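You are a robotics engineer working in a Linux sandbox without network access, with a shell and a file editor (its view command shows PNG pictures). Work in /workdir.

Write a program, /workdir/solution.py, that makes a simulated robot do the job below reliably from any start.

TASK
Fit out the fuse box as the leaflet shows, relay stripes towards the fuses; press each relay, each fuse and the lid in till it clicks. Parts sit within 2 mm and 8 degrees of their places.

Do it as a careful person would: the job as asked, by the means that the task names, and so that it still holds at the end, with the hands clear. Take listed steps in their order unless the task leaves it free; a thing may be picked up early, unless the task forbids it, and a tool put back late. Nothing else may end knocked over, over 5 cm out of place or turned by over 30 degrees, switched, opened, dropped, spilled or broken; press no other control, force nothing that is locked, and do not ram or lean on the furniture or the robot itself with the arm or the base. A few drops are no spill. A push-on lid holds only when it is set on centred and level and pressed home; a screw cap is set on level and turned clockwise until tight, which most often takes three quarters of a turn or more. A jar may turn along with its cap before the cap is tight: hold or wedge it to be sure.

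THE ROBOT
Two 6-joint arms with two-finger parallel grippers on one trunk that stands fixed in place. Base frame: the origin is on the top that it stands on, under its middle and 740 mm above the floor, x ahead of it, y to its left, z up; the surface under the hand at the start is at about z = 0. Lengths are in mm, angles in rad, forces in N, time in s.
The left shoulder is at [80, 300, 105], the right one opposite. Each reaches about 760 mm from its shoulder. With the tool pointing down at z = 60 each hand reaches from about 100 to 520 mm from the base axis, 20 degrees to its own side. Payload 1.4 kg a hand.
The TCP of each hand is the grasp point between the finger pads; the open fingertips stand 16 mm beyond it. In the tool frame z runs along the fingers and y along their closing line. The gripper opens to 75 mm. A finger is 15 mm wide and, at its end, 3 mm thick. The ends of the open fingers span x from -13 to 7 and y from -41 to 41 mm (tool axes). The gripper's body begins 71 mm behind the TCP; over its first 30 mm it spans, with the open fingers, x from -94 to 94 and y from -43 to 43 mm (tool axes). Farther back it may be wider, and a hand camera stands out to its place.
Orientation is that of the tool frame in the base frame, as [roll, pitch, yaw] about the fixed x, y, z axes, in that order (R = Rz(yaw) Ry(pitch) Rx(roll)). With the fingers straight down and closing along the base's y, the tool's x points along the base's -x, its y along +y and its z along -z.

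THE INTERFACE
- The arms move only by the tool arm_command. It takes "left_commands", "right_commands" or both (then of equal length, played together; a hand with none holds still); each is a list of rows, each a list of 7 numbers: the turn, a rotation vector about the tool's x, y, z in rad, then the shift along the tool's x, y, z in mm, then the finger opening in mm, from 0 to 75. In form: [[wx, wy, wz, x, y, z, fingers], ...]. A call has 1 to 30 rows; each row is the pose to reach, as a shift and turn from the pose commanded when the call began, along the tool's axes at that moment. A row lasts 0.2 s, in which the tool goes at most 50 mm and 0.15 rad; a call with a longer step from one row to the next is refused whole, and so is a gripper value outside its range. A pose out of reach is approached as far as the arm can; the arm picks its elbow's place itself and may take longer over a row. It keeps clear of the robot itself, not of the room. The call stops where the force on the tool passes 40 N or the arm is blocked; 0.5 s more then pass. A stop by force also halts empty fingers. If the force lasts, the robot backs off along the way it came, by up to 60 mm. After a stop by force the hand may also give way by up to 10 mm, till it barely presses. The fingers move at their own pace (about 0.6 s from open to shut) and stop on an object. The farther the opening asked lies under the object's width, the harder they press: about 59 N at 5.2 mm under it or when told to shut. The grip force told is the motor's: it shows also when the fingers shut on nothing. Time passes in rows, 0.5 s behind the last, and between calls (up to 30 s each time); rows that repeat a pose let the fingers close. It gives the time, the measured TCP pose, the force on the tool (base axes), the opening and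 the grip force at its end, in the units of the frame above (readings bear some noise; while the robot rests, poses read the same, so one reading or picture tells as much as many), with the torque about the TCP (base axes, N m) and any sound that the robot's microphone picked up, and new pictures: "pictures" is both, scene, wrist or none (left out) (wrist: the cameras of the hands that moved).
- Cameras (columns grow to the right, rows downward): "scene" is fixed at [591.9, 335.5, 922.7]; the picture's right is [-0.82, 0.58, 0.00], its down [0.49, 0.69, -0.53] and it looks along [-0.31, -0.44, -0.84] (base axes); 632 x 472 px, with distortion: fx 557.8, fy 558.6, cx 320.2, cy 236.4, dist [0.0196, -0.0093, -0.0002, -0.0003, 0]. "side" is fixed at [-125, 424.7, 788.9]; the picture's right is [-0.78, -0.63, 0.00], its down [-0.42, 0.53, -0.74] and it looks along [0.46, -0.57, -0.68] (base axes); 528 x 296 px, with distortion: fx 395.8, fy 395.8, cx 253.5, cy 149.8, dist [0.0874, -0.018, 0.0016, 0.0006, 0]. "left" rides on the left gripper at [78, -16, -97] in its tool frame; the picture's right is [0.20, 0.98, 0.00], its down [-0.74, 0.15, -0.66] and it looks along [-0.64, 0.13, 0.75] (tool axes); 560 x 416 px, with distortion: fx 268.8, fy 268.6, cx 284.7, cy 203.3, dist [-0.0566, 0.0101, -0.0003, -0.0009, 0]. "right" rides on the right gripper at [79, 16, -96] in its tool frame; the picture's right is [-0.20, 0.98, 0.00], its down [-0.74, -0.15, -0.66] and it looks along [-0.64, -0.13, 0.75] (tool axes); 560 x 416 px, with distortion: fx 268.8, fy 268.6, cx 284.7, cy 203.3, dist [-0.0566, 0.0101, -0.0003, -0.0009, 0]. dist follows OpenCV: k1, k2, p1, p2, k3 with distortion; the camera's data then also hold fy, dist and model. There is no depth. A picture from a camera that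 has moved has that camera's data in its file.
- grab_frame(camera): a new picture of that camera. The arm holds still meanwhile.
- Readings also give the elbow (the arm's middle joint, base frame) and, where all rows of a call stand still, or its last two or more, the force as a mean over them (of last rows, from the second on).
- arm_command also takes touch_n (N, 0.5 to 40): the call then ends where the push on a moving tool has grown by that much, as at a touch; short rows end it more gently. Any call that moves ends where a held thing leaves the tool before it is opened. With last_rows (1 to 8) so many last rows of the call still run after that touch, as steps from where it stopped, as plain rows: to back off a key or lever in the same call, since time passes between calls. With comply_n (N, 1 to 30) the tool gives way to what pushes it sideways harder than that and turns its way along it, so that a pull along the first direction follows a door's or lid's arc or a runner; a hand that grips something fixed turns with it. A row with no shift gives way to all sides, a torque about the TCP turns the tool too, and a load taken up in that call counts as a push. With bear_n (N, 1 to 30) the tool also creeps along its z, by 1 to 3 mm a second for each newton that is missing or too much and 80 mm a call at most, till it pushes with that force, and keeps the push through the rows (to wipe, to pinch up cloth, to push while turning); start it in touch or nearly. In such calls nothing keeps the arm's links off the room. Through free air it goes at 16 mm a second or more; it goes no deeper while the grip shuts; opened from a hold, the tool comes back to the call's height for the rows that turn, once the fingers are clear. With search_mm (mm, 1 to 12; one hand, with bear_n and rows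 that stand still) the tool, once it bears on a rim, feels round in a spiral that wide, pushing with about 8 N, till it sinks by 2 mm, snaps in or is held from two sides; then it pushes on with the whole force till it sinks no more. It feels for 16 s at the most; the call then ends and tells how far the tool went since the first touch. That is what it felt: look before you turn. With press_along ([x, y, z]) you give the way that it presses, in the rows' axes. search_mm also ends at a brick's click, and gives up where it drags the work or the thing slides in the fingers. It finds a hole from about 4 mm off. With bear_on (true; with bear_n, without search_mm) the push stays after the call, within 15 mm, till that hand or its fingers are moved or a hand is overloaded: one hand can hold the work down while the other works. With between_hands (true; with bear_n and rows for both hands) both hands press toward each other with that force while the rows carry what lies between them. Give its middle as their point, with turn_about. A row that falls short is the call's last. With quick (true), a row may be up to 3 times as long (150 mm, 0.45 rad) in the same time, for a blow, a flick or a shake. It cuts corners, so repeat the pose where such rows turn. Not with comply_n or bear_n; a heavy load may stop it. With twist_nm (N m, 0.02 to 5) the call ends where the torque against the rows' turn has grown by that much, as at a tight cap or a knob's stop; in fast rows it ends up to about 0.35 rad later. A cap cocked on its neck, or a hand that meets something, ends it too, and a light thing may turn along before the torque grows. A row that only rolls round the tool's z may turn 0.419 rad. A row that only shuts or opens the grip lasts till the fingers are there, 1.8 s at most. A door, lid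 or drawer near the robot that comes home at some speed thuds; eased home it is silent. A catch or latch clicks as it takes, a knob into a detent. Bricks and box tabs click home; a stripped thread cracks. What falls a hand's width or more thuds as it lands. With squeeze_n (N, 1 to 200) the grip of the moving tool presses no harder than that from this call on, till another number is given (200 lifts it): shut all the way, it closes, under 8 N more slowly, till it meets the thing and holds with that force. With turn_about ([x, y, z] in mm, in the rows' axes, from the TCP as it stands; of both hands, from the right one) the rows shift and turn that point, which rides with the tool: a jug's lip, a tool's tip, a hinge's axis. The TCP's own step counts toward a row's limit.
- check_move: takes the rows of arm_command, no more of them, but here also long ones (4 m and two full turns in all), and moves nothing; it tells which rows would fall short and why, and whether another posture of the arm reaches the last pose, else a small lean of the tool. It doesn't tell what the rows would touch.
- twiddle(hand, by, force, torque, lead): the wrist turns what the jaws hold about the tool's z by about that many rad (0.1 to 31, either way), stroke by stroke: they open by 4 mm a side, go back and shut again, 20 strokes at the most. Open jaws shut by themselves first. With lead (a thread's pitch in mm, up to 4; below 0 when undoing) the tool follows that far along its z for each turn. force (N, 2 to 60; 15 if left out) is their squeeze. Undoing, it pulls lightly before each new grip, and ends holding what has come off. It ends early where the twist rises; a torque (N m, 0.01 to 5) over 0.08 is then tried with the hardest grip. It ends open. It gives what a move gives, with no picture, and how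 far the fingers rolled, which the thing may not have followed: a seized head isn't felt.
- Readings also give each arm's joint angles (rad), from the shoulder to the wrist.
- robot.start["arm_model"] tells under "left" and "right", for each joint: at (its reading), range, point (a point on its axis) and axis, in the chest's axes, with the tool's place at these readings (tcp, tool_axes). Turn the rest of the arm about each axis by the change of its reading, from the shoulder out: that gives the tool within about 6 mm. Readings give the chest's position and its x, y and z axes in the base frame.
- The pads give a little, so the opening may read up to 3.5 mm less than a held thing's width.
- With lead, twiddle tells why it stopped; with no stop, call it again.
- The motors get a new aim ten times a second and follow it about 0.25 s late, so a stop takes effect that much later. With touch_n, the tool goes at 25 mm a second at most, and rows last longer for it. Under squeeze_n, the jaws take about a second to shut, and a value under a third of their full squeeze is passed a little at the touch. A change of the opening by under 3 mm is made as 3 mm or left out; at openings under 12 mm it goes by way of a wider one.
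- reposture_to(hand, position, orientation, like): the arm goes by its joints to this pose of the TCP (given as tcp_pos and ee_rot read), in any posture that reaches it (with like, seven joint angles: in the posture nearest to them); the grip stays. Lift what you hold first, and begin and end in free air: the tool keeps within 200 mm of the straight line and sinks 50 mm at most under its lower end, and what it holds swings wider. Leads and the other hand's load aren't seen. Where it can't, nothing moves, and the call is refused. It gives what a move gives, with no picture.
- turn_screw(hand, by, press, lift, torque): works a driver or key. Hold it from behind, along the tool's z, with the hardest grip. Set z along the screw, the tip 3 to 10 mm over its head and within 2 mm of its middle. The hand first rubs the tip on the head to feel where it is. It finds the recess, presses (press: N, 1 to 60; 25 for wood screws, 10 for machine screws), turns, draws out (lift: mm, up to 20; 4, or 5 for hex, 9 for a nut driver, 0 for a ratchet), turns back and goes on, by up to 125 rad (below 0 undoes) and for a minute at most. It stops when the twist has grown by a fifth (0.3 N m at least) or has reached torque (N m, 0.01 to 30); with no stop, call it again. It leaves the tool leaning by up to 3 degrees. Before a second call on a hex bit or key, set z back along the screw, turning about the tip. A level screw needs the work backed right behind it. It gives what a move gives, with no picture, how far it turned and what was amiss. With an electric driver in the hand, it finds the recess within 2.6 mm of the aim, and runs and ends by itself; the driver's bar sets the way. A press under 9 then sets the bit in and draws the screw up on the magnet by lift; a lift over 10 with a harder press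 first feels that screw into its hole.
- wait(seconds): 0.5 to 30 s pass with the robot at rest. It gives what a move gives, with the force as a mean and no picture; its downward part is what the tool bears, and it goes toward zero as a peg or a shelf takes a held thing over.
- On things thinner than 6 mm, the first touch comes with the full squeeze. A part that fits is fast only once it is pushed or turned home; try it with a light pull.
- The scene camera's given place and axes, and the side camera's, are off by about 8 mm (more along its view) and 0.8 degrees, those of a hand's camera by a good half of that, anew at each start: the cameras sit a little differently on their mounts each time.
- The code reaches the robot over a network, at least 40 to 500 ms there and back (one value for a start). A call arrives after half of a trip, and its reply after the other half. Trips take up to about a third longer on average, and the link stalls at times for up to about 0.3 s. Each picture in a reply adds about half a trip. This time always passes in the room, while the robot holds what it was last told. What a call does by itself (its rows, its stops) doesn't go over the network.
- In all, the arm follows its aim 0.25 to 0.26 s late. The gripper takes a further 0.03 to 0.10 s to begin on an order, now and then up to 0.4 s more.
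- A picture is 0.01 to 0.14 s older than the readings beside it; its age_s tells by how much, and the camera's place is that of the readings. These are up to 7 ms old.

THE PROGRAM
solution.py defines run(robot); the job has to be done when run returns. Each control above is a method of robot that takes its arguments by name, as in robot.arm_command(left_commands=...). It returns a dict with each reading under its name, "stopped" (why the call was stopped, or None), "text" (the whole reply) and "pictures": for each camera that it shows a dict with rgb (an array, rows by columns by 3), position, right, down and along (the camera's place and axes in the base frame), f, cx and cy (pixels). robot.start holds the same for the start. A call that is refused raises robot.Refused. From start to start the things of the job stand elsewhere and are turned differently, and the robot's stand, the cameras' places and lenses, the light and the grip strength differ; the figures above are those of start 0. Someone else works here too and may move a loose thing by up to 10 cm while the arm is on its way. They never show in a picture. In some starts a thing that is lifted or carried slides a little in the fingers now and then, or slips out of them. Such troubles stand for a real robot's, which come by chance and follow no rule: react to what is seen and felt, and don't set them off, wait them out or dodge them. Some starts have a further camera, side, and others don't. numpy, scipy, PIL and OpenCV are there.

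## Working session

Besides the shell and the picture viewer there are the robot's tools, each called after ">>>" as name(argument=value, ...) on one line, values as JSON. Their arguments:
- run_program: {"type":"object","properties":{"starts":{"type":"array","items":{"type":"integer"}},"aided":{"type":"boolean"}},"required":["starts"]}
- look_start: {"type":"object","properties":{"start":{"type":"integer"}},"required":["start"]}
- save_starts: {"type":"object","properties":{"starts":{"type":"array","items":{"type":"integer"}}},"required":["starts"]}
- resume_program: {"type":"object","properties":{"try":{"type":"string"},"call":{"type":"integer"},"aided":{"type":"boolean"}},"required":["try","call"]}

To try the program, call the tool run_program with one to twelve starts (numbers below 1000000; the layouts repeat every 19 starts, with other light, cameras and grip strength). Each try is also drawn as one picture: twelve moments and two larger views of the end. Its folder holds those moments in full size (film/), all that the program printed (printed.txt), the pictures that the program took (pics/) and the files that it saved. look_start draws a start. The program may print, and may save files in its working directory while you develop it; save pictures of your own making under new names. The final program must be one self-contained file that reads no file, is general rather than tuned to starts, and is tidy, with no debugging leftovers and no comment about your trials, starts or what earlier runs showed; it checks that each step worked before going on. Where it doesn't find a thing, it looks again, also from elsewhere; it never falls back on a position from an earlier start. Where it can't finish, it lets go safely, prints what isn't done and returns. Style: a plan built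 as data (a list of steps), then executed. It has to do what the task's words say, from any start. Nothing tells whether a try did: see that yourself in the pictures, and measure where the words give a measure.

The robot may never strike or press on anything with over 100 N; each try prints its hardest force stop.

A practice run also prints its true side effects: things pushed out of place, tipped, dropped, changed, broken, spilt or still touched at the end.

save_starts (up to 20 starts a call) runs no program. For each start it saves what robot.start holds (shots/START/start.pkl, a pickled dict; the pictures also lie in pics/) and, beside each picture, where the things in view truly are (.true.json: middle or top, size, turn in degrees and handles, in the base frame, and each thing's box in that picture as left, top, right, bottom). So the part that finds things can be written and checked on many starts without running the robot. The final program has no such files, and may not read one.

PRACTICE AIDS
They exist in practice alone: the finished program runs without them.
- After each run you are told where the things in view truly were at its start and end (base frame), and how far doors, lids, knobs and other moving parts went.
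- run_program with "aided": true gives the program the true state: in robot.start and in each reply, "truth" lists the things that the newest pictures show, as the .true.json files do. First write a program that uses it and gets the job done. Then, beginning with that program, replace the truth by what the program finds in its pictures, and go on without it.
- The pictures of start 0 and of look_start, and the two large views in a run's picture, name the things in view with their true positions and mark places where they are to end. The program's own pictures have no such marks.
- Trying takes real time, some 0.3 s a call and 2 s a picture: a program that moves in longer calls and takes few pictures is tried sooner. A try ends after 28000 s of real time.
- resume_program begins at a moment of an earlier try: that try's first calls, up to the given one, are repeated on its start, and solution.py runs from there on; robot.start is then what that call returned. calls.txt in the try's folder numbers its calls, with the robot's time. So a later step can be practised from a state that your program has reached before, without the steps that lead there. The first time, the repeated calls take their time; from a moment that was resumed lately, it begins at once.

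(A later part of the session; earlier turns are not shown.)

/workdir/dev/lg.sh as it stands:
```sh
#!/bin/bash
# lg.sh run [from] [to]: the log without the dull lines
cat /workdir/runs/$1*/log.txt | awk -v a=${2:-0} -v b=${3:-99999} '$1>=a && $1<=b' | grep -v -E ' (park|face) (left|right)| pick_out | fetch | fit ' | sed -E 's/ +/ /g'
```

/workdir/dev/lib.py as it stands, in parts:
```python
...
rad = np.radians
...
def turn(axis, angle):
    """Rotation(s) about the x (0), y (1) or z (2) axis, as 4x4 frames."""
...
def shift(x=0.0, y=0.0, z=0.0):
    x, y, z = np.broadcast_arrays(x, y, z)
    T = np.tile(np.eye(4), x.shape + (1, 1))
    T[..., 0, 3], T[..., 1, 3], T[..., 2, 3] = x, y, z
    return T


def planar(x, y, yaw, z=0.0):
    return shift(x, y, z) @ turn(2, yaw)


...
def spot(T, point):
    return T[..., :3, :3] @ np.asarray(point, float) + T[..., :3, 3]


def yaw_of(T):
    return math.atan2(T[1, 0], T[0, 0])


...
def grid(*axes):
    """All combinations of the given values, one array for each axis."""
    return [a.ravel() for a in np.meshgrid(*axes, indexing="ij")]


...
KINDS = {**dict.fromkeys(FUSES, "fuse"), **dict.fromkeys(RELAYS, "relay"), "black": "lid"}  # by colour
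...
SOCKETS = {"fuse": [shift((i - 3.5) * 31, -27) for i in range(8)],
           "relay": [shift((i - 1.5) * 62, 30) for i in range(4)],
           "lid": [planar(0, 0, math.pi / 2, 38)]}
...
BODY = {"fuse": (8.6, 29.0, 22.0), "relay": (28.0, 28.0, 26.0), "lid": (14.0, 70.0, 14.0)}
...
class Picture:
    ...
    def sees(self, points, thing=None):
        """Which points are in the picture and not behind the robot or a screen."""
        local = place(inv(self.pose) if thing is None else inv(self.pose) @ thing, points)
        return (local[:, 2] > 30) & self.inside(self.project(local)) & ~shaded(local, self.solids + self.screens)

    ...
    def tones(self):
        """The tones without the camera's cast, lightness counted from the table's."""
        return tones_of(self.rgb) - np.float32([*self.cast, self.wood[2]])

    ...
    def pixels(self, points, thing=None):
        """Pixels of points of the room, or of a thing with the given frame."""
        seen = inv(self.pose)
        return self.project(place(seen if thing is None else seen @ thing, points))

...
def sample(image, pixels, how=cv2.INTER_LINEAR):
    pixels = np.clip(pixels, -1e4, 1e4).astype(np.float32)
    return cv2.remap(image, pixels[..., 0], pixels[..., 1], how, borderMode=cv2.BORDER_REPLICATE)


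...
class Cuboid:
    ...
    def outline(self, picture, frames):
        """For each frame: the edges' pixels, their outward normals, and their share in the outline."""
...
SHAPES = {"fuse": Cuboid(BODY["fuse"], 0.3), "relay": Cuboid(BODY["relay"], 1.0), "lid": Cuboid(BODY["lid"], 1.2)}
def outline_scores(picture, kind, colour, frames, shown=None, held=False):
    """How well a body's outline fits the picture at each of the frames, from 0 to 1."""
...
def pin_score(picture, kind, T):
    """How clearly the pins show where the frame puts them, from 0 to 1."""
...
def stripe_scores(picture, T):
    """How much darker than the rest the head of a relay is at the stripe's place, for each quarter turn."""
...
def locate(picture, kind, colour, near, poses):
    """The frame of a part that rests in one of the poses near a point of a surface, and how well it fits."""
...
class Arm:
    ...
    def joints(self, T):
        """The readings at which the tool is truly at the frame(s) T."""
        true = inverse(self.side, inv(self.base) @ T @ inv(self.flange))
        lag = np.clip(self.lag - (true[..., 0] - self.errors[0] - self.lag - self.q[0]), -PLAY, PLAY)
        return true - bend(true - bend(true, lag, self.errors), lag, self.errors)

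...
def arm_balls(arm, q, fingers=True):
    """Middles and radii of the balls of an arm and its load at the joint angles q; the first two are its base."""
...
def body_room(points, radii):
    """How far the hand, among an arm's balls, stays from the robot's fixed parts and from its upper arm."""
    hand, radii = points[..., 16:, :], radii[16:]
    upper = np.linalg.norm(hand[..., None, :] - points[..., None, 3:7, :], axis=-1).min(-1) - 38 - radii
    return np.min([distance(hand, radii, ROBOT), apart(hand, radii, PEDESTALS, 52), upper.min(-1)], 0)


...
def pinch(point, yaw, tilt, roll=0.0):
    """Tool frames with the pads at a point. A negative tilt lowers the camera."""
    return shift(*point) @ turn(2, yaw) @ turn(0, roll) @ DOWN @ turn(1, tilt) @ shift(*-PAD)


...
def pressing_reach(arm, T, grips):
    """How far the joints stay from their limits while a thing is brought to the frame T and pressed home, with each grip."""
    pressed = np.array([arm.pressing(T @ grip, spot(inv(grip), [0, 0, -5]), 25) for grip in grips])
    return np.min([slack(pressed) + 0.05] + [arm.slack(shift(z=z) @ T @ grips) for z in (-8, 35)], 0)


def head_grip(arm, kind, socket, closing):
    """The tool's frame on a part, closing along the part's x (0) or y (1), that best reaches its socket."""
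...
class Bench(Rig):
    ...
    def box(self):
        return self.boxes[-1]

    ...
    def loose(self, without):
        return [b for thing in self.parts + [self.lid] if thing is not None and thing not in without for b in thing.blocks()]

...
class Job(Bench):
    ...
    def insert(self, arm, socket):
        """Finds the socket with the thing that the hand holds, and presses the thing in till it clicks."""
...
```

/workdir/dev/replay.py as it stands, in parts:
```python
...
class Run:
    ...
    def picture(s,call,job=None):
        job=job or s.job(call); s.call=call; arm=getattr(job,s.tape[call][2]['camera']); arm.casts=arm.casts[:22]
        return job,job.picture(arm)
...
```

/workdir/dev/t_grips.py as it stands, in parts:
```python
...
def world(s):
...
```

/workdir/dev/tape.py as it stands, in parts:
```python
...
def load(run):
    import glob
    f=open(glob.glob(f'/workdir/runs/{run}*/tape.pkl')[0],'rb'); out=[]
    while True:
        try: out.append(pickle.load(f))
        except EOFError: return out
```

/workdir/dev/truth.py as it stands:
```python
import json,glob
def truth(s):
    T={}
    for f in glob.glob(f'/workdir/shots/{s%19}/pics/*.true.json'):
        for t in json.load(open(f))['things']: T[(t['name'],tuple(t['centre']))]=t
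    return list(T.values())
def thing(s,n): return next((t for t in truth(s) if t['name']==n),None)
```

```bash
cd /workdir; cat > dev/t_body.py <<'E'
import sys; sys.path.insert(0,'/workdir/dev')
from t_grips import *
import t_grips
np.set_printoptions(precision=2)
for s in range(19):
    job=world(s); arm=job.right; arm.jaws=arm.opening=28
    for kind,ns in (('relay',(0,3)),('fuse',(0,7))):
      for n in ns:
        S=job.box@SOCKETS[kind][n]
        for closing in ((0,1) if kind=='relay' else (0,1)):
            try: g=head_grip(arm,kind,S,closing)
            except Trouble: print(s,kind,n,closing,'OUT'); continue
            q=arm.joints(shift(z=[-5,11,20,59])@S@g)
            b=body_room(*arm_balls(arm,q,False))
            if np.nanmin(b)<40:
                yaw, tilt = grid(rad(np.array([90, 270]) - 90 * closing), rad(np.arange(-30, 31, 10)))
                G=pinch([0, 0, BODY[kind][2] - 9], yaw, tilt); r=pressing_reach(arm,S,G); bb=body_room(*arm_balls(arm,arm.joints(S@G),False))
                print(s,kind,n,closing,S[:2,3].round(),'tilt %.0f'%np.degrees(np.arcsin(g[2,0])),b.round(),' | ',' '.join('%d:%.2f/%.0f'%(round(np.degrees(t)),a,c) for t,a,c in zip(tilt,r,bb) if a>0))
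E
python3 dev/t_body.py; grep -h -B2 "robot's body" runs/033_start32/log.txt runs/033_start34/log.txt runs/034_start40/log.txt | cut -c1-200 | head -30
```

```text
0 fuse 7 0 [ 283. -298.] tilt -15 [27. 25. 25. 26.]  |  -30:0.49/17 -20:0.56/19 -10:0.42/35 0:0.28/58 10:0.14/79
5 relay 0 0 [ 170. -293.] tilt -15 [-42. -36. -36. -33.]  |  -30:0.23/-43 -20:0.26/-40 -10:0.21/-42 0:0.15/-52 10:0.09/-33 20:0.02/-9
5 relay 0 1 [ 170. -293.] tilt -15 [9. 3. 1. 2.]  |  -20:0.04/7 -10:0.08/8 0:0.09/13 10:0.07/22 20:0.05/25 30:0.01/23 -10:0.01/4 0:0.05/7 10:0.05/10 20:0.04/15 30:0.02/23
5 fuse 0 0 [ 224. -317.] tilt -15 [-28. -34. -33. -33.]  |  -30:0.39/-30 -20:0.44/-31 -10:0.35/-24 0:0.25/-1 10:0.14/21 20:0.04/45
6 relay 0 1 [128. -74.] tilt -15 [32. 32. 32. 32.]  |  -30:0.39/36 -20:0.37/34 -10:0.32/31 0:0.26/30 10:0.19/38 20:0.10/52 30:0.01/71 -10:0.05/22 0:0.19/15 10:0.30/16 20:0.35/15 30:0.37/10
6 fuse 0 0 [ 123. -132.] tilt -15 [12. 10. 10. 10.]  |  -30:0.46/12 -20:0.43/11 -10:0.35/14 0:0.25/26 10:0.16/31 20:0.06/27 30:0.16/-3
7 relay 0 1 [ 182. -140.] tilt -15 [35. 34. 35. 34.]  |  -30:0.52/37 -20:0.45/33 -10:0.35/38 0:0.25/50 10:0.15/65 20:0.04/83 30:0.11/23
7 fuse 0 1 [ 185. -199.] tilt -15 [-17. -21. -21. -22.]  |  -30:0.41/-17 -20:0.41/-17 -10:0.33/-16 0:0.24/-0 10:0.15/17 20:0.05/40 30:0.03/-32
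8 relay 3 0 [ 175. -126.] tilt -15 [28. 27. 27. 27.]  |  -30:0.51/25 -20:0.48/24 -10:0.37/33 0:0.26/49 10:0.14/67 20:0.02/88
8 fuse 7 1 [167. -68.] tilt -15 [7. 7. 7. 7.]  |  -20:0.08/76 -10:0.21/56 0:0.27/39 10:0.32/25 20:0.34/13 30:0.35/-2 -30:0.34/-10 -20:0.34/-1 -10:0.32/16 0:0.28/38 10:0.22/60 20:0.15/83 30:0.07/108
10 fuse 7 0 [ 283. -248.] tilt -15 [33. 31. 32. 32.]  |  -30:0.51/23 -20:0.56/26 -10:0.42/41 0:0.28/63 10:0.13/84
12 relay 3 1 [ 208. -224.] tilt -15 [-28. -32. -30. -31.]  |  -30:0.41/-24 -20:0.43/-32 -10:0.33/-22 0:0.23/-0 10:0.13/21 20:0.03/46
12 fuse 7 1 [ 176. -174.] tilt -15 [6. 4. 4. 3.]  |  30:0.20/-10 -30:0.44/7 -20:0.42/6 -10:0.34/7 0:0.25/19 10:0.15/33 20:0.06/52
14 fuse 0 1 [ 237. -207.] tilt -15 [6. 3. 4. 4.]  |  -30:0.45/3 -20:0.51/0 -10:0.39/13 0:0.27/34 10:0.15/55 20:0.02/78
15 relay 0 1 [192. -58.] tilt -15 [28. 28. 28. 28.]  |  -30:0.39/3 -20:0.36/18 -10:0.32/38 0:0.26/60 10:0.18/82 20:0.10/106 30:0.00/131 -10:0.12/80 0:0.24/62 10:0.32/48 20:0.37/35 30:0.40/11
15 fuse 0 0 [ 170. -114.] tilt -15 [33. 31. 31. 32.]  |  -30:0.51/29 -20:0.52/28 -10:0.40/38 0:0.27/56 10:0.15/74 20:0.02/94
 743 1460.8        -> <yellow [172.7 299.6   4.3] z[ 0.9  0.3 -0. ] fit1.00>
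 743 1460.8      park right
 744 1460.8         !! check , 21 (row 19: the arm would meet the robot's body; short by 14.0 mm and 0.0 rad; another posture of the arm reaches the last pose)
 744 1460.8      park right
 745 1460.8         !! check 7, 18 (row 15: the arm would meet the robot's body; short by 5.0 mm and 0.0 rad; another posture of the arm reaches the last pose)
--
 675 1294.9         !! check ; no clear posture reaches the last pose from here; it does with the tool turned by [-0.244, 0.07, 0.035] rad about the base axes)
 675 1294.9      park right
 676 1294.9         !! check 6, 17 (row 15: the arm would meet the robot's body; short by 6.0 mm and 0.0 rad; another posture of the arm reaches the last pose)
--
 688 1333.7        -> <yellow [199.7 268.9   4.3] z[ 0.5 -0.9 -0. ] fit0.73>
 688 1333.7      park right
 690 1336.2         !! check 2, 13 (row 11: the arm would meet the robot's body; short by 6.0 mm and 0.0 rad; another posture of the arm reaches the last pose)
 690 1336.2      park right
 691 1336.2         !! check , 13 (row 11: the arm would meet the robot's body; short by 12.0 mm and 0.0 rad; another posture of the arm reaches the last pose)
```

```bash
cd /workdir; cat runs/034_start39/printed.txt; grep -n "TROUBLE\|INJECT" runs/034_start39/log.txt | cut -c1-150; cat runs/034_start42/printed.txt;  grep -n "TROUBLE\|INJECT" runs/034_start42/log.txt | cut -c1-150; sed -n 1,60p src/g_scene.py
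```

```text
relay 1, grey: the grey relay is no longer where it was
relay 2, white: the white relay doesn't go in
relay 2, white: the white relay has left the fingers
relay 4, teal: stopped on the way: the held thing left the tool
relay 4, teal: the relay's stripe can't be made out
relay 4, teal: no free place to lay a part on
relay 4, teal: no free place to lay a part on
relay 4, teal: no free place to lay a part on
GAVE UP at 4 relay 4, teal call 751
letting go: no free place to lay a part on
letting go: no free place to lay a part on
letting go: no free place to lay a part on
letting go: no free place to lay a part on
letting go: no free place to lay a part on
62:  51  113.6        TROUBLE no place to look from
68:  61  132.7        TROUBLE no place to look from
70:  61  132.7        TROUBLE no place to look from
81:  80  166.2        TROUBLE no place to look from
83:  80  166.2        TROUBLE no place to look from
89:  90  192.5        TROUBLE no place to look from
91:  90  192.5        TROUBLE no place to look from
93:  90  192.5        TROUBLE no place to look from
122: 101  230.2        TROUBLE the grey relay is no longer where it was
394: 331  706.6      TROUBLE the white relay doesn't go in
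509: 430  900.2        TROUBLE the white relay has left the fingers
527: 452  938.5              TROUBLE no place to look from
542: 485 1003.1              TROUBLE no place to look from
679: 649 1356.0        !! INJECTED DROP ('hover', 1, 0.3621710602671536) right teal [341.3 -70.5  89.3]
680: 651 1358.5        TROUBLE stopped on the way: the held thing left the tool
693: 663 1378.4              TROUBLE no place to look from
698: 669 1387.7              TROUBLE no place to look from
701: 671 1391.4              TROUBLE no place to look from
717: 702 1456.0              TROUBLE no place to look from
720: 704 1459.6              TROUBLE no place to look from
743: 732 1529.6        TROUBLE the relay's stripe can't be made out
763: 751 1567.0        TROUBLE no free place to lay a part on
767: 751 1567.0      TROUBLE no free place to lay a part on
771: 751 1567.0      TROUBLE no free place to lay a part on
776: 751 1567.0        TROUBLE no free place to lay a part on
780: 751 1567.0      TROUBLE no free place to lay a part on
784: 751 1567.0      TROUBLE no free place to lay a part on
788: 751 1567.0      TROUBLE no free place to lay a part on
792: 751 1567.0      TROUBLE no free place to lay a part on
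relay 1, grey: stopped on the way: the held thing left the tool
relay 1, grey: the relay's stripe can't be made out
relay 1, grey: the fingers shut to 36 mm on the grey relay
relay 1, grey: no free place to lay a part on
relay 1, grey: no free place to lay a part on
GAVE UP at 1 relay 1, grey call 224
letting go: no free place to lay a part on
letting go: no free place to lay a part on
letting go: no free place to lay a part on
letting go: no free place to lay a part on
letting go: no free place to lay a part on
62:  56  135.9        TROUBLE no place to look from
64:  56  135.9        TROUBLE no place to look from
74:  76  172.6        TROUBLE no place to look from
76:  76  172.6        TROUBLE no place to look from
82:  83  186.8        TROUBLE no place to look from
89:  97  222.0        TROUBLE no place to look from
91:  97  222.0        TROUBLE no place to look from
93:  97  222.0        TROUBLE no place to look from
139: 131  313.5        !! INJECTED DROP ('offer', 1, 0.45404844966979074) left grey [169.8 112.4  52.4]
140: 133  316.2        TROUBLE stopped on the way: the held thing left the tool
175: 173  416.5        TROUBLE the relay's stripe can't be made out
201: 204  486.3        TROUBLE the fingers shut to 36 mm on the grey relay
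221: 224  534.8        TROUBLE no free place to lay a part on
225: 224  534.8      TROUBLE no free place to lay a part on
230: 224  534.8        TROUBLE no free place to lay a part on
234: 224  534.8      TROUBLE no free place to lay a part on
238: 224  534.8      TROUBLE no free place to lay a part on
242: 224  534.8      TROUBLE no free place to lay a part on
246: 224  534.8      TROUBLE no free place to lay a part on


# ------------------------------------------------------------ finding things

class Thing:
    """A part or the lid. Its frame is in the room while it rests, on the tool while it is held."""

    def __init__(self, colour, T, fit=1.0):
        self.colour, self.kind, self.T, self.fit = colour, KINDS[colour], T, fit
        self.striped = self.kind != "relay"  # whether it is known which way round it is

    def read_stripe(self, picture, T):
        """Turns a relay's frame to its stripe, if the picture shows that at T."""
        scores = stripe_scores(picture, T)
        if scores.max() > 0.15:
            self.T, self.striped = self.T @ turn(2, scores.argmax() * math.pi / 2), True

    @property
    def middle(self):
        return spot(self.T, SHAPES[self.kind].middle)

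    def blocks(self):
        thick, wide, tall = BODY[self.kind]
        x, y = {"fuse": (1, 12.5), "relay": (10, 10), "lid": (60, 135)}[self.kind]
        return [block(self.T, [-thick / 2, -wide / 2, 0], [thick / 2, wide / 2, tall]),
                block(self.T, [-x, -y, -PINS[self.kind]], [x, y, 0])]

    def balls(self):
        return block_balls(self.blocks(), 12 if self.kind == "lid" else 5)


class Chart:
    """A square of the table seen from above: rows along y, columns along x."""

    def __init__(self, middle, half, step):
        self.corner, self.step = np.array(middle[:2], float) - half + step / 2, step
        self.x, self.y = np.meshgrid(*(c + np.arange(0, 2 * h, step) for c, h in zip(self.corner, np.broadcast_to(half, 2))))

    def views(self, pictures, heights):
        """For each picture: where the cells at these heights are in it, and how good its view of them is."""
        points = np.stack(np.broadcast_arrays(self.x, self.y, heights), -1).reshape(-1, 3)
        for picture in pictures:
            local = place(inv(picture.pose), points)
            lengths = np.linalg.norm(local, axis=1)
            steep = (picture.pose[2, 3] - points[:, 2]) / lengths
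            at = picture.project(local).reshape(*self.x.shape, 2).astype(np.float32)
            worth = (steep * 300 / lengths) ** 4 * (steep > 0.55) * (local[:, 2] > 0.55 * lengths) * (lengths < 560)
            if worth.any():
                yield picture, at, (worth.reshape(self.x.shape) * sample(picture.free, at)).astype(np.float32)

    def merge(self, pictures, heights, measure):
        """The mean over all views of a measure that is taken of each picture's tones on the chart."""
        total, weight = 0 * np.atleast_3d(measure(np.zeros(self.x.shape + (3,), np.float32))), np.full(self.x.shape + (1,), 1e-3, np.float32)
        for picture, at, worth in self.views(pictures, heights):
            total = total + np.atleast_3d(measure(sample(picture.tones, at))) * worth[..., None]
            weight += worth[..., None]
        return total / weight

    def match(self, image, shapes, yaws):
        """For each yaw, the best place for a pattern of rectangles as a score and a frame, the best first."""
```

```bash
cd /workdir; dev/lg.sh 034_start39 700 751 | cut -c1-200 | head -50; dev/lg.sh 034_start42 133 224 | cut -c1-200 | head -70; sed -n 60,188p src/g_scene.py
```

```text
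 702 1456.0 TROUBLE no place to look from
 704 1459.6 TROUBLE no place to look from
 706 1466.2 find_box right
 709 1470.4 view_box right pic 8
 709 1470.4 -> True
 709 1470.4 take_stock list22
 709 1470.4 inspect <teal [313.8 -2.5 14. ] z[-0.6 0.8 0. ] fit0.66>
 714 1495.5 -> <teal [315.6 -3.5 14. ] z[-0.6 0.8 0. ] fit0.69>
 714 1495.5 -> <teal [315.6 -3.5 14. ] z[-0.6 0.8 0. ] fit0.69>
 715 1498.3 pick <teal [315.6 -3.5 14. ] z[-0.6 0.8 0. ] fit0.69> <grip left w28 o42 ready1 s6.1>
 717 1502.3 follow moved [ 1.2 0. -0. -0. 0.6 1.7] <teal [314.8 -2. 14. ] z[-0.6 0.8 0. ] fit0.69> true teal relay [316. -3. 19.]
 719 1510.2 shut left <teal [314.8 -2. 14. ] z[-0.6 0.8 0. ] fit0.69> [-38.8 -83.8 -38.8 323.2 -11.9 14. ] 28.00
 722 1513.2 held teal moved [ 0. -0. -0. 0.2 -0.1 0.1] share 0.70 at [315.3 -1.2 66.5] true teal relay [315. -4. 72.]
 722 1513.2 hand_over [ 0. 0. 0. 93. 30. 0.]
 722 1513.2 offer [ 0. 0. 0. 93. 30. 0.]
 725 1519.0 held teal moved [-0. -0. -0. 0.1 -0.2 0. ] share 0.90 at [337.3 2.8 72. ] true teal relay [338. 6. 74.]
 729 1524.2 offered moved [ 0. -0. -0. -1.4 -0.2 0.7] share 0.63 NO STRIPE
 732 1529.6 TROUBLE the relay's stripe can't be made out
 732 1529.6 recover
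 732 1529.6 lay_down left
 737 1540.6 inspect <teal [153.3 -41.3 14. ] z[0.5 0.9 0. ] fit1.00>
 739 1545.1 -> <teal [154.3 -41.5 13. ] z[-0. -0. -1.] fit0.79>
 739 1545.1 -> <teal [154.3 -41.5 13. ] z[-0. -0. -1.] fit0.79>
 743 1552.0 pick <teal [154.3 -41.5 13. ] z[-0. -0. -1.] fit0.79> <grip right w28 o42 ready0 s5.6>
 746 1556.2 follow moved [ 0. -0. 0.6 2.4 0.6 0. ] <teal [152.6 -43.3 13. ] z[ 0. -0. -1.] fit0.79> true teal relay [153. -43. 19.]
 748 1564.1 shut right <teal [152.6 -43.3 13. ] z[ 0. -0. -1.] fit0.79> [ 89.1 -156.4 0. 152.6 -43.3 26. ] 28.00
 751 1567.0 held teal moved [ 0. -0. 0. -0. 0. -0.] share 0.75 at [151.4 -44.8 69. ] true teal relay [152. -44. 75.]
 751 1567.0 lay_down right
 751 1567.0 TROUBLE no free place to lay a part on
 751 1567.0 recover
 751 1567.0 lay_down right
 751 1567.0 TROUBLE no free place to lay a part on
 751 1567.0 recover
 751 1567.0 lay_down right
 751 1567.0 TROUBLE no free place to lay a part on
 751 1567.0 withdraw
 751 1567.0 recover
 751 1567.0 lay_down right
 751 1567.0 TROUBLE no free place to lay a part on
 751 1567.0 recover
 751 1567.0 lay_down right
 751 1567.0 TROUBLE no free place to lay a part on
 751 1567.0 recover
 751 1567.0 lay_down right
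 751 1567.0 TROUBLE no free place to lay a part on
 751 1567.0 recover
 751 1567.0 lay_down right
 751 1567.0 TROUBLE no free place to lay a part on
 751 1567.0 recover
 751 1567.0 lay_down right
 133 316.2 TROUBLE stopped on the way: the held thing left the tool
 133 316.2 recover
 133 316.2 inspect <grey [174.1 287.6 14. ] z[ 0.9 -0.4 0. ] fit0.51>
 137 322.0 -> <grey [174.9 290.8 14. ] z[ 0.9 -0.4 -0. ] fit0.62>
 137 322.0 -> <grey [174.9 290.8 14. ] z[ 0.9 -0.4 -0. ] fit0.62>
 139 326.9 pick <grey [174.9 290.8 14. ] z[ 0.9 -0.4 -0. ] fit0.62> <grip left w37 o51 ready0 s4.1>
 142 336.4 follow moved [-1.5 -0. 0. 0. 1.8 -0.2] <grey [173.9 288.8 14. ] z[ 0.9 -0.4 -0. ] fit0.62> true grey relay [168. 291. 14.]
 144 345.1 shut left <grey [173.9 288.8 14. ] z[ 0.9 -0.4 -0. ] fit0.62> [113.3 -25.4 113.3 162.1 294.4 14. ] 37.00
 147 348.9 held grey moved [ 0. -0. -0. -0.8 -0.2 -0.5] share 0.86 at [174.3 289.3 70.7] true grey relay [169. 291. 70.]
 147 348.9 lay_down left
 154 369.6 inspect <grey [187. 125.9 14. ] z[-0. 1. 0.] fit1.00>
 156 371.7 -> <grey [194.9 132.7 14. ] z[-0.1 1. 0. ] fit0.61>
 156 371.7 -> <grey [194.9 132.7 14. ] z[-0.1 1. 0. ] fit0.61>
 157 376.3 pick <grey [194.9 132.7 14. ] z[-0.1 1. 0. ] fit0.61> <grip left w28 o42 ready1 s6.7>
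 159 380.1 follow moved [ 1.4 0. -0. -0. -0.5 1.4] <grey [194. 134. 14.] z[-0.1 1. 0. ] fit0.61> true grey relay [192. 133. 19.]
 161 388.9 shut left <grey [194. 134. 14.] z[-0.1 1. 0. ] fit0.61> [-64.9 -72. -64.9 195.3 121.1 14. ] 28.00
 164 392.7 held grey moved [-0. 0. 0. 0.1 0. 0.1] share 0.72 at [192.7 136. 69.7] true grey relay [192. 135. 74.]
 164 392.7 hand_over [ 0. 0. 0. -93. 30. 0.]
 164 392.7 offer [ 0. 0. 0. -93. 30. 0.]
 166 399.1 held grey moved [-0. -0. 0. -0. -0. -0.] share 0.57 at [275.8 -76.9 111.6] true grey relay [277. -74. 115.]
 170 407.6 offered moved [ 0. 0. 0. -0.5 1. 1.4] share 0.47 NO STRIPE
 173 416.5 TROUBLE the relay's stripe can't be made out
 173 416.5 recover
 173 416.5 lay_down left
 178 428.4 inspect <grey [174.5 -83.7 14. ] z[0.9 0.5 0. ] fit1.00>
 184 441.5 -> <grey [174.2 -81.9 14. ] z[ 0.5 -0.9 -0. ] fit0.88>
 184 441.5 -> <grey [174.2 -81.9 14. ] z[ 0.5 -0.9 -0. ] fit0.88>
 186 447.6 pick <grey [174.2 -81.9 14. ] z[ 0.5 -0.9 -0. ] fit0.88> <grip left w28 o42 ready1 s5.2>
 189 453.7 follow moved [-1. 0. -0. -0. 1.9 -0.7] <grey [172. -82.4 14. ] z[ 0.5 -0.9 -0. ] fit0.88> true grey relay [173. -83. 19.]
 191 462.4 shut left <grey [172. -82.4 14. ] z[ 0.5 -0.9 -0. ] fit0.88> [ 90.2 -52.9 90.2 165.6 -71. 14. ] 28.00
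 194 466.2 held grey moved [-0. 0. 0. -0.2 -0.4 -0.1] share 0.61 at [170.4 -80.6 66.6] true grey relay [172. -81. 71.]
 194 466.2 hand_over [ 0. 0. 0. -93. 30. 0.]
 194 466.2 offer [ 0. 0. 0. -93. 30. 0.]
 197 470.3 held grey moved [-0. 0. 0. -0.1 -0.3 -0. ] share 0.56 at [154.3 36.5 102.7] true grey relay [155. 37. 107.]
 201 478.6 offered moved [ 0. -0. -0. -1.3 1.4 1.8] share 0.47 [-0. -0. 0. -0.3 -3.1 -4.7]
 201 478.6 -> ([-119.3 119.3 15.7 -0. -3.6 28.5] [ 49.7 -39. 68.7 155.4 49.1 93.1])
 202 483.6 shut right <grey [-8.1 -0.7 12.6] z[-0.9 -0. 0.4] fit1.00> [ 49.7 -39. 68.7 155.4 49.1 93.1] 28.00
 204 486.3 TROUBLE the fingers shut to 36 mm on the grey relay
 204 486.3 recover
 205 488.0 lay_down left
 211 502.4 inspect <grey [ 175.7 -105.8 14. ] z[-0. -1. 0.] fit1.00>
 214 508.5 -> <grey [ 177.8 -105.8 13. ] z[-0. -0. -1.] fit0.55>
 214 508.5 -> <grey [ 177.8 -105.8 13. ] z[-0. -0. -1.] fit0.55>
 216 516.4 pick <grey [ 177.8 -105.8 13. ] z[-0. -0. -1.] fit0.55> <grip left w28 o42 ready0 s7.0>
 219 522.9 follow moved [-0. -0. 0.2 2.6 -0.2 0. ] <grey [ 175.2 -106.1 13. ] z[-0. 0. -1.] fit0.55> true grey relay [ 176. -106. 19.]
 221 531.5 shut left <grey [ 175.2 -106.1 13. ] z[-0. 0. -1.] fit0.55> [ 0.8 -180. -0. 175.2 -106.1 26. ] 28.00
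 224 534.8 held grey moved [ 0. 0. -0. 0.1 -0.4 0.1] share 0.60 at [ 174.2 -103.6 63. ] true grey relay [ 174. -104. 68.]
 224 534.8 lay_down left
 224 534.8 TROUBLE no free place to lay a part on
 224 534.8 recover
 224 534.8 lay_down left
 224 534.8 TROUBLE no free place to lay a part on
 224 534.8 withdraw
 224 534.8 recover
 224 534.8 lay_down left
 224 534.8 TROUBLE no free place to lay a part on
 224 534.8 recover
 224 534.8 lay_down left
 224 534.8 TROUBLE no free place to lay a part on
 224 534.8 recover
 224 534.8 lay_down left
 224 534.8 TROUBLE no free place to lay a part on
 224 534.8 recover
 224 534.8 lay_down left
 224 534.8 TROUBLE no free place to lay a part on
 224 534.8 recover
 224 534.8 lay_down left
 224 534.8 TROUBLE no free place to lay a part on
        """For each yaw, the best place for a pattern of rectangles as a score and a frame, the best first."""
        reach = max(math.hypot(abs(x) + a, abs(y) + b) for x, y, a, b, _ in shapes)
        size = 2 * math.ceil(reach / self.step) + 1
        pattern = drawing([size * self.step / 2] * 2, self.step, shapes)
        pattern /= pattern[pattern > 0].sum()
        found = []
        for yaw in yaws:
            turned = cv2.warpAffine(pattern, cv2.getRotationMatrix2D((size // 2, size // 2), -math.degrees(yaw), 1), (size, size))
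            _, score, _, cell = cv2.minMaxLoc(cv2.filter2D(image, -1, turned, borderType=cv2.BORDER_CONSTANT))
            found.append((score, planar(*self.corner + np.array(cell) * self.step, yaw)))
        return sorted(found, key=lambda each: -each[0])


TABLE = (340, -70), np.array([370, 590])  # the middle and half size of what the arms can reach
ALL_ROUND = rad(np.arange(0, 360, 4))


def find_box(picture, usable):
    """Seeks the box all over a picture whose own place may be known only roughly; gives what track_print does."""
    chart = Chart(picture.at_height([picture.centre - [0, 60]], BOX_HEIGHT)[0], 330, 2.5)

    def lines(tones):
        light, plain = tones[..., 2], blur(likeness(tones, "metal"), 2)
        return np.clip(blur(light, 0.8) - blur(light, 2), -0.05, 0.1) * plain * ramp(blur(light, 5), 0.3, -0.2)

    image = chart.merge([picture], BOX_HEIGHT, lines)[..., 0]
    shapes = [(x, y, a + (value > 0), b + (value > 0), value) for x, y, a, b, value in print_shapes()]
    for _, ground in chart.match(image, shapes, ALL_ROUND)[:4]:
        guess = shift(z=BOX_HEIGHT) @ ground
        box, count, weight = seek_print(picture, guess, np.ones(len(PRINT_POINTS), bool), 48)
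        if box[2, 2] > 0.97 and count > max(0.6 * usable(box).sum(), 60):
            slipped = max(track_print(picture, box @ shift(x), usable(box @ shift(x)))[1] for x in (-62, 62))
            if count > 1.08 * slipped:
                return box, count, weight
    return None, 0, None


def find_holder(pictures):
    """The frame under the middle of the board that holds parts, or None."""
    def holes(tones):
        dark = cv2.morphologyEx(tones[..., 2], cv2.MORPH_BLACKHAT, np.ones((27, 27)))
        return ramp(dark, 0.1, 0.6) * ramp(blur(tones[..., 1], 12), 0.1, 0.25)

    slots = SLOTS["fuse"] + SLOTS["relay"]
    shapes = [(0, 0, 110, 85, -0.05)] + [(x, y, a + 4, b + 4, -0.3) for x, y, a, b in slots] + [(*slot, 1) for slot in slots]
    chart = Chart(*TABLE, 2)
    _, T = chart.match(chart.merge(pictures, HOLDER[2], holes)[..., 0], shapes, ALL_ROUND)[0]
    chart = Chart(T[:2, 3], 165, 1)
    score, T = chart.match(chart.merge(pictures, HOLDER[2], holes)[..., 0], shapes, yaw_of(T) + rad(np.arange(-3, 3.1, 0.5)))[0]
    return T if score > 0.25 else None


def find_leaflet(pictures):
    """The frame in the middle of the leaflet's foot, x pointing behind it, or None."""
    chart = Chart(*TABLE, 3)
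    image = chart.merge(pictures, 0, lambda tones: likeness(tones, "metal") * ramp(tones[..., 2], -0.6, -0.1))[..., 0]
    score, T = chart.match(image, [(6, 0, 24, 240, -1), (15, 0, 15, 210, 1)], rad(np.arange(-30, 31, 1.5)))[0]
    return T if score > 0.55 else None


def find_lid(pictures, floor):
    """The lid, where it waits on the table, or None."""
    def bar(tones):
        dark = cv2.morphologyEx(tones[..., 2], cv2.MORPH_BLACKHAT, np.ones((13, 13)))
        return ramp(dark, 0.1, 0.5) * blur(likeness(tones, "metal"), 10)

    chart = Chart(*TABLE, 2.5)
    room = (floor(chart.x, chart.y, True) == 0) & (chart.x > 100) & (np.hypot(chart.x - 60, chart.y + 300) < 600)
    image = chart.merge(pictures, LID_TOP + 10, bar)[..., 0] * cv2.erode(np.float32(room), np.ones((25, 25)))
    score, T = chart.match(image, [(0, 0, 22, 50, -0.35), (0, 0, 7, 35, 1)], ALL_ROUND[:45])[0]
    return Thing("black", shift(z=LID_TOP) @ T) if score > 0.2 else None


def find_parts(pictures, chart, floor, colours, tumbled):
    """What may be parts of these colours; floor(x, y) is the height that they rest at, NaN where none can."""
    heights = floor(chart.x, chart.y)
    radii = np.hypot(*np.meshgrid(*[np.arange(-16, 17) * chart.step] * 2))
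    disc, ring = (radii < 10).astype(np.float32), ((radii > 25) & (radii < 32)).astype(np.float32)
    plain = {"grey", "white"} <= set(colours)  # these two are sought as one
    for kind in ("fuse", "relay"):
        own = [colour for colour in colours if KINDS[colour] == kind and not (plain and colour == "white")]
        if not own:
            continue
        tops = top_height(kind, np.nan_to_num(heights))
        images = chart.merge(pictures, tops, lambda tones: np.dstack([likeness(tones, colour) for colour in own]))
        for colour, image in zip(own, np.moveaxis(images, -1, 0)):
            blobs = cv2.filter2D(image, -1, disc / disc.sum() - 1.6 * ring / ring.sum()) * np.isfinite(heights)
            for _ in range(10 if colour in SHADES else 5):
                cell = np.unravel_index(blobs.argmax(), blobs.shape)
                if blobs[cell] < 0.15:
                    break
                point = np.array([chart.x[cell], chart.y[cell], tops[cell]])
                around = np.hypot(chart.x - point[0], chart.y - point[1]) < 20
                blobs[around] = 0
                views, levels = best_views(pictures, point)[:2], np.unique(heights[around & np.isfinite(heights)])
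                fits = [examine(picture, colour, point, levels, floor, tumbled) for picture in views]
                if fits:
                    T = max(fits, key=lambda each: each[1])[0]
                    name = grey_or_white(views, T) if plain and colour == "grey" else colour
                    yield Thing(name, T, np.mean([share for _, share in fits]))


def top_height(kind, level):
    """How high a part that rests at a level shows most of itself."""
    return level + (23 if kind == "relay" else np.where(level == HOLDER[2], 18, 7))


def examine(picture, colour, point, levels, floor, tumbled):
    """The frame of a part that shows at a point and rests at one of the levels, and how well it fits.

    Only where one may have `tumbled` is it taken to stand on its head or its pins.
    """
    kind, fits = KINDS[colour], []
    for level in levels:
        near = np.r_[picture.at_height(picture.pixels([point]), top_height(kind, level))[0, :2], level]
        T, share = locate(picture, kind, colour, near, ("flat", "sunk")[:1 + (level == HOLDER[2])])
        if tumbled and share < 0.25:
            T, share = locate(picture, kind, colour, near, ("inverted", "upright"))
            share -= 0.2
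        floats = abs(floor(*spot(T, SHAPES[kind].middle)[:2, None])[0] - level) > 1
        fits.append((T, share * (not floats)))
    return max(fits, key=lambda each: each[1])


def best_views(pictures, point):
    """The pictures that show a point and its surroundings, the nearest and steepest first."""
    around = point + np.array([[0, 0, 0], [16, 0, 0], [-16, 0, 0], [0, 16, 0], [0, -16, 0]])
    ways = [(picture.pose[:3, 3] - point, picture) for picture in pictures if picture.sees(around).all()]
    return [picture for way, picture in sorted(ways, key=lambda each: -each[0][2] ** 2 / np.linalg.norm(each[0]) ** 3)]
```

```bash
cd /workdir; cat > dev/t_inv.py <<'E'
import sys; sys.path.insert(0,'/workdir/dev')
from replay import *
ims=[]
for name,calls,colour in (('034_start39',(714,717,739,746),'teal'),('034_start42',(156,159,184,189,214,219),'grey')):
    r=Run(name)
    for c in calls:
        job,p=r.picture(c); near={714:(316,-3),717:(316,-3),739:(153,-43),746:(153,-43),156:(192,133),159:(192,133),184:(173,-83),189:(173,-83),214:(176,-106),219:(176,-106)}[c]
        out=[]
        for pose in ('flat','inverted','upright'):
            T,s=locate(p,'relay',colour,np.r_[near,0],[pose]); o=outline_scores(p,'relay',colour,T[None])[0]
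            out.append('%s s%.2f o%.2f pin%.2f str%.2f'%(pose,s,o,pin_score(p,'relay',T),stripe_scores(p,T).max()))
        print(name,c,*out,sep=' | ')
        at=p.pixels([[*near,18]])[0]; ims.append(cv2.resize(cv2.getRectSubPix(p.rgb,(110,110),tuple(map(float,at))),None,fx=2.5,fy=2.5,interpolation=cv2.INTER_CUBIC))
cv2.imwrite('v/a.png',np.vstack([np.hstack(ims[:5]),np.hstack(ims[5:])])[...,::-1])
E
python3 dev/t_inv.py; grep -h "pick <\(grey\|white\|teal\).*w37" runs/03*/log.txt | wc -l;  grep -h "pick <\(grey\|white\|teal\)" runs/03*/log.txt | wc -l
```

```text
034_start39 | 714 | flat s0.71 o1.00 pin0.00 str0.11 | inverted s1.00 o1.00 pin0.00 str0.00 | upright s0.84 o0.98 pin0.00 str0.14
034_start39 | 717 | flat s0.75 o1.00 pin0.67 str0.00 | inverted s0.88 o1.00 pin0.02 str0.00 | upright s0.11 o0.47 pin0.00 str0.05
034_start39 | 739 | flat s0.25 o0.92 pin0.18 str0.02 | inverted s1.00 o0.97 pin0.00 str0.00 | upright s0.12 o0.46 pin0.00 str0.09
034_start39 | 746 | flat s0.13 o0.72 pin0.05 str0.00 | inverted s0.95 o0.79 pin0.21 str0.00 | upright s0.17 o0.33 pin0.00 str0.10
034_start42 | 156 | flat s0.83 o0.53 pin0.14 str0.01 | inverted s0.67 o0.54 pin0.00 str0.00 | upright s0.39 o0.60 pin0.00 str0.11
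034_start42 | 159 | flat s0.48 o0.77 pin0.44 str0.07 | inverted s0.75 o0.81 pin0.00 str0.00 | upright s0.01 o0.44 pin0.00 str0.06
034_start42 | 184 | flat s0.06 o0.86 pin0.04 str0.03 | inverted s0.93 o0.83 pin0.00 str0.00 | upright s0.00 o0.51 pin0.00 str0.01
034_start42 | 189 | flat s0.58 o0.75 pin0.00 str0.13 | inverted s0.78 o0.87 pin0.00 str0.00 | upright s0.05 o0.32 pin0.00 str0.05
034_start42 | 214 | flat s0.03 o0.83 pin0.00 str0.00 | inverted s0.75 o0.91 pin0.00 str0.00 | upright s0.00 o0.32 pin0.00 str0.04
034_start42 | 219 | flat s0.00 o0.66 pin0.00 str0.02 | inverted s0.88 o0.77 pin0.01 str0.00 | upright s0.00 o0.27 pin0.22 str0.01
18
208
```

View /workdir/v/a.png

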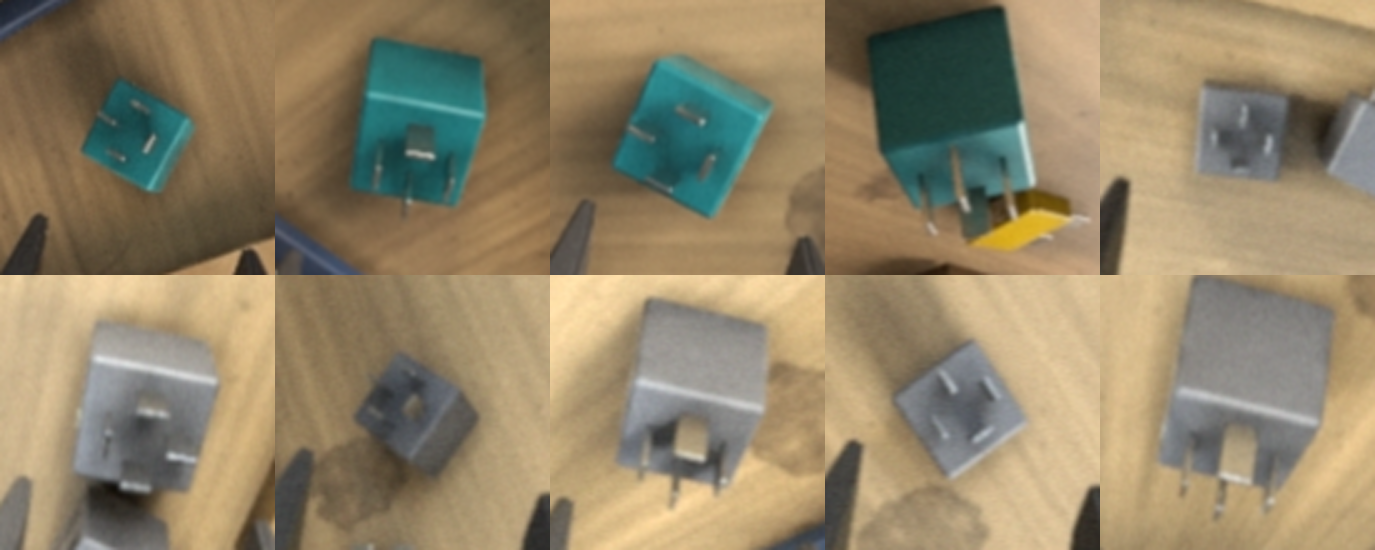

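```bash
cd /workdir; cat > dev/t_mot.py <<'E'
import sys; sys.path.insert(0,'/workdir/dev')
from replay import *
def mottle(picture,T):
    axis=abs(T[2,:3]).argmax(); mid=spot(T,SHAPES['relay'].middle); G=planar(*mid[:2],yaw_of(T@turn(1,math.pi/2)) if axis==0 else yaw_of(T),mid[2]+SHAPES['relay'].half[axis])
    x,y=grid(*[np.arange(-10,10.1,1)]*2); P=np.c_[x,y,0*x]
    if not picture.sees(P,G).all(): return np.nan
    light=sample(picture.tones[...,2],picture.pixels(P,G)[None])[0]
    A=np.c_[x,y,0*x+1]; res=light-A@np.linalg.lstsq(A,light,rcond=None)[0]
    return np.percentile(abs(res),95)
out=[]
for f in sorted(glob.glob('/workdir/runs/03[34]*/d/*loose.pkl')):
    pics,corner,found,holder,box,truth=pickle.load(open(f,'rb'))
    if not truth or len(pics)>1: continue
    for colour,T,fit in found:
        if KINDS[colour]!='relay' or abs(T[2,2])>.7 and T[2,3]>19 and T[2,2]>0: continue
        mid=spot(T,SHAPES['relay'].middle); t=min((t for t in truth if 'relay' in t['name'] and 'board' not in t['name']),key=lambda t:np.linalg.norm(mid[:2]-t['centre'][:2]),default=None)
        if t is None or np.linalg.norm(mid[:2]-t['centre'][:2])>15: continue
        out.append((round(t['centre'][2]),mottle(pics[0],T),np.linalg.norm(pics[0].pose[:3,3]-mid),colour,f[14:-10],fit))
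for z in sorted(set(o[0] for o in out)):
    m=np.array([o[1] for o in out if o[0]==z]); m=m[np.isfinite(m)]
    print(z,len(m),np.percentile(m,[0,5,50,90,95,99,100]).round(3).tolist() if len(m) else '')
for o in sorted((o for o in out if np.isfinite(o[1])),key=lambda o:-o[1])[:45]: print(o[0],'%.3f %.0f'%o[1:3],*o[3:5],'%.2f'%o[5])
E
python3 dev/t_mot.py
```

```text
14 141 [0.004, 0.009, 0.019, 0.041, 0.067, 0.243, 0.255]
19 7 [0.183, 0.198, 0.265, 0.579, 0.646, 0.7, 0.714]
28 0 
34 1 [0.009, 0.009, 0.009, 0.009, 0.009, 0.009, 0.009]
19 0.714 234 white 034_start39/d/0507 0.76
19 0.489 166 grey 034_start42/d/0180 0.30
19 0.269 242 teal 034_start39/d/0714 0.69
19 0.265 202 grey 034_start42/d/0214 0.55
19 0.259 236 grey 034_start42/d/0156 0.61
14 0.255 178 grey 034_start43/d/0210 0.31
14 0.251 177 grey 034_start43/d/0203 0.31
19 0.231 239 grey 034_start42/d/0184 0.88
14 0.231 211 grey 033_start30/d/0100 0.41
19 0.183 172 teal 034_start39/d/0739 0.79
14 0.122 169 grey 034_start44/d/0253 0.56
14 0.112 244 grey 033_start35/d/0272 0.72
14 0.094 204 teal 033_start33/d/0275 0.61
14 0.070 200 grey 034_start41/d/0134 0.48
14 0.067 170 teal 033_start32/d/0302 0.76
14 0.062 243 grey 033_start33/d/0216 0.52
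14 0.061 169 teal 034_start38/d/0360 0.44
14 0.057 201 grey 034_start43/d/0109 0.47
14 0.054 171 teal 033_start36/d/0294 0.54
14 0.053 170 grey 034_start38/d/0297 0.65
14 0.052 173 teal 033_start37/d/0295 0.68
14 0.041 244 grey 033_start31/d/0157 0.56
14 0.040 243 teal 034_start45/d/0378 0.89
14 0.040 168 teal 033_start32/d/0325 0.43
14 0.035 199 teal 033_start31/d/0319 0.67
14 0.034 312 teal 034_start43/d/0214 0.46
14 0.033 171 grey 034_start47/d/0107 0.70
14 0.033 172 grey 034_start43/d/0228 0.67
14 0.031 237 teal 033_start29/d/0285 0.85
14 0.031 168 grey 034_start38/d/0163 0.77
14 0.031 169 grey 033_start29/d/0221 0.75
14 0.030 200 grey 034_start41/d/0117 0.77
14 0.029 294 teal 033_start29/d/0145 0.37
14 0.029 200 grey 034_start45/d/0121 0.71
14 0.028 241 teal 033_start29/d/0270 0.99
14 0.028 199 teal 034_start39/d/0626 0.76
14 0.028 289 teal 034_start40/d/0285 0.50
14 0.028 200 white 034_start45/d/0182 0.80
14 0.026 199 grey 034_start39/d/0123 0.66
14 0.026 239 teal 034_start41/d/0321 0.76
14 0.026 295 teal 033_start35/d/0170 0.72
14 0.025 203 teal 034_start41/d/0305 0.59
14 0.025 240 teal 034_start47/d/0282 0.75
14 0.025 200 grey 034_start47/d/0230 0.72
14 0.025 170 grey 034_start41/d/0131 0.31
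```

```bash
cd /workdir; cat > dev/t_show.py <<'E'
import sys; sys.path.insert(0,'/workdir/dev')
from wrap import *
import glob
ims=[]
for a in sys.argv[1:]:
    f=glob.glob('/workdir/runs/'+a+'_loose.pkl')[0]
    pics,corner,found,holder,box,truth=pickle.load(open(f,'rb')); p=pics[0]; im=p.rgb.copy()
    for colour,T,fit in found:
        at,n,sh=SHAPES[KINDS[colour]].outline(p,T)
        for u in at[sh>0]: cv2.circle(im,tuple(u.round().astype(int)),0,(255,0,255),-1)
        print(a,colour,spot(T,SHAPES[KINDS[colour]].middle),T[:3,2],'%.2f'%fit)
    ims.append(im)
while len(ims)%2: ims.append(0*ims[0])
cv2.imwrite('v/a.png',cv2.resize(np.vstack([np.hstack(ims[k:k+2]) for k in range(0,len(ims),2)]),None,fx=1.3,fy=1.3,interpolation=cv2.INTER_CUBIC)[...,::-1])
E
ls runs/034_start43/d/02*loose*; python3 dev/t_show.py 034_start43/d/0203 034_start43/d/0210 034_start43/d/020[56] 033_start30/d/0100
```

```text
runs/034_start43/d/0203_loose.pkl
runs/034_start43/d/0206_loose.pkl
runs/034_start43/d/0210_loose.pkl
runs/034_start43/d/0214_loose.pkl
runs/034_start43/d/0228_loose.pkl
034_start43/d/0203 yellow [279.8 293.7   4.3] [-1.  -0.1  0. ] 0.87
034_start43/d/0203 green [343.4 258.4   4.3] [1.  0.2 0. ] 0.85
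034_start43/d/0203 grey [204.  316.6  13. ] [ 0.  0. -1.] 0.31
034_start43/d/0210 grey [210.4 317.6  13. ] [-0.  0. -1.] 0.31
034_start43/d/020[56] yellow [284.4 293.    4.3] [-1.  -0.1  0. ] 0.91
034_start43/d/020[56] green [348.9 256.7   4.3] [1.  0.2 0. ] 0.82
033_start30/d/0100 white [386.9 106.7  33. ] [-0.  0.  1.] 0.81
033_start30/d/0100 grey [386.9 170.7  33. ] [ 0. -0.  1.] 0.70
033_start30/d/0100 orange [324.4 161.7  31. ] [-0.  0.  1.] 0.55
033_start30/d/0100 green [324.  116.4  31. ] [-0.  0.  1.] 0.50
033_start30/d/0100 grey [489.7 161.9  14. ] [-1. -0.  0.] 0.41
```

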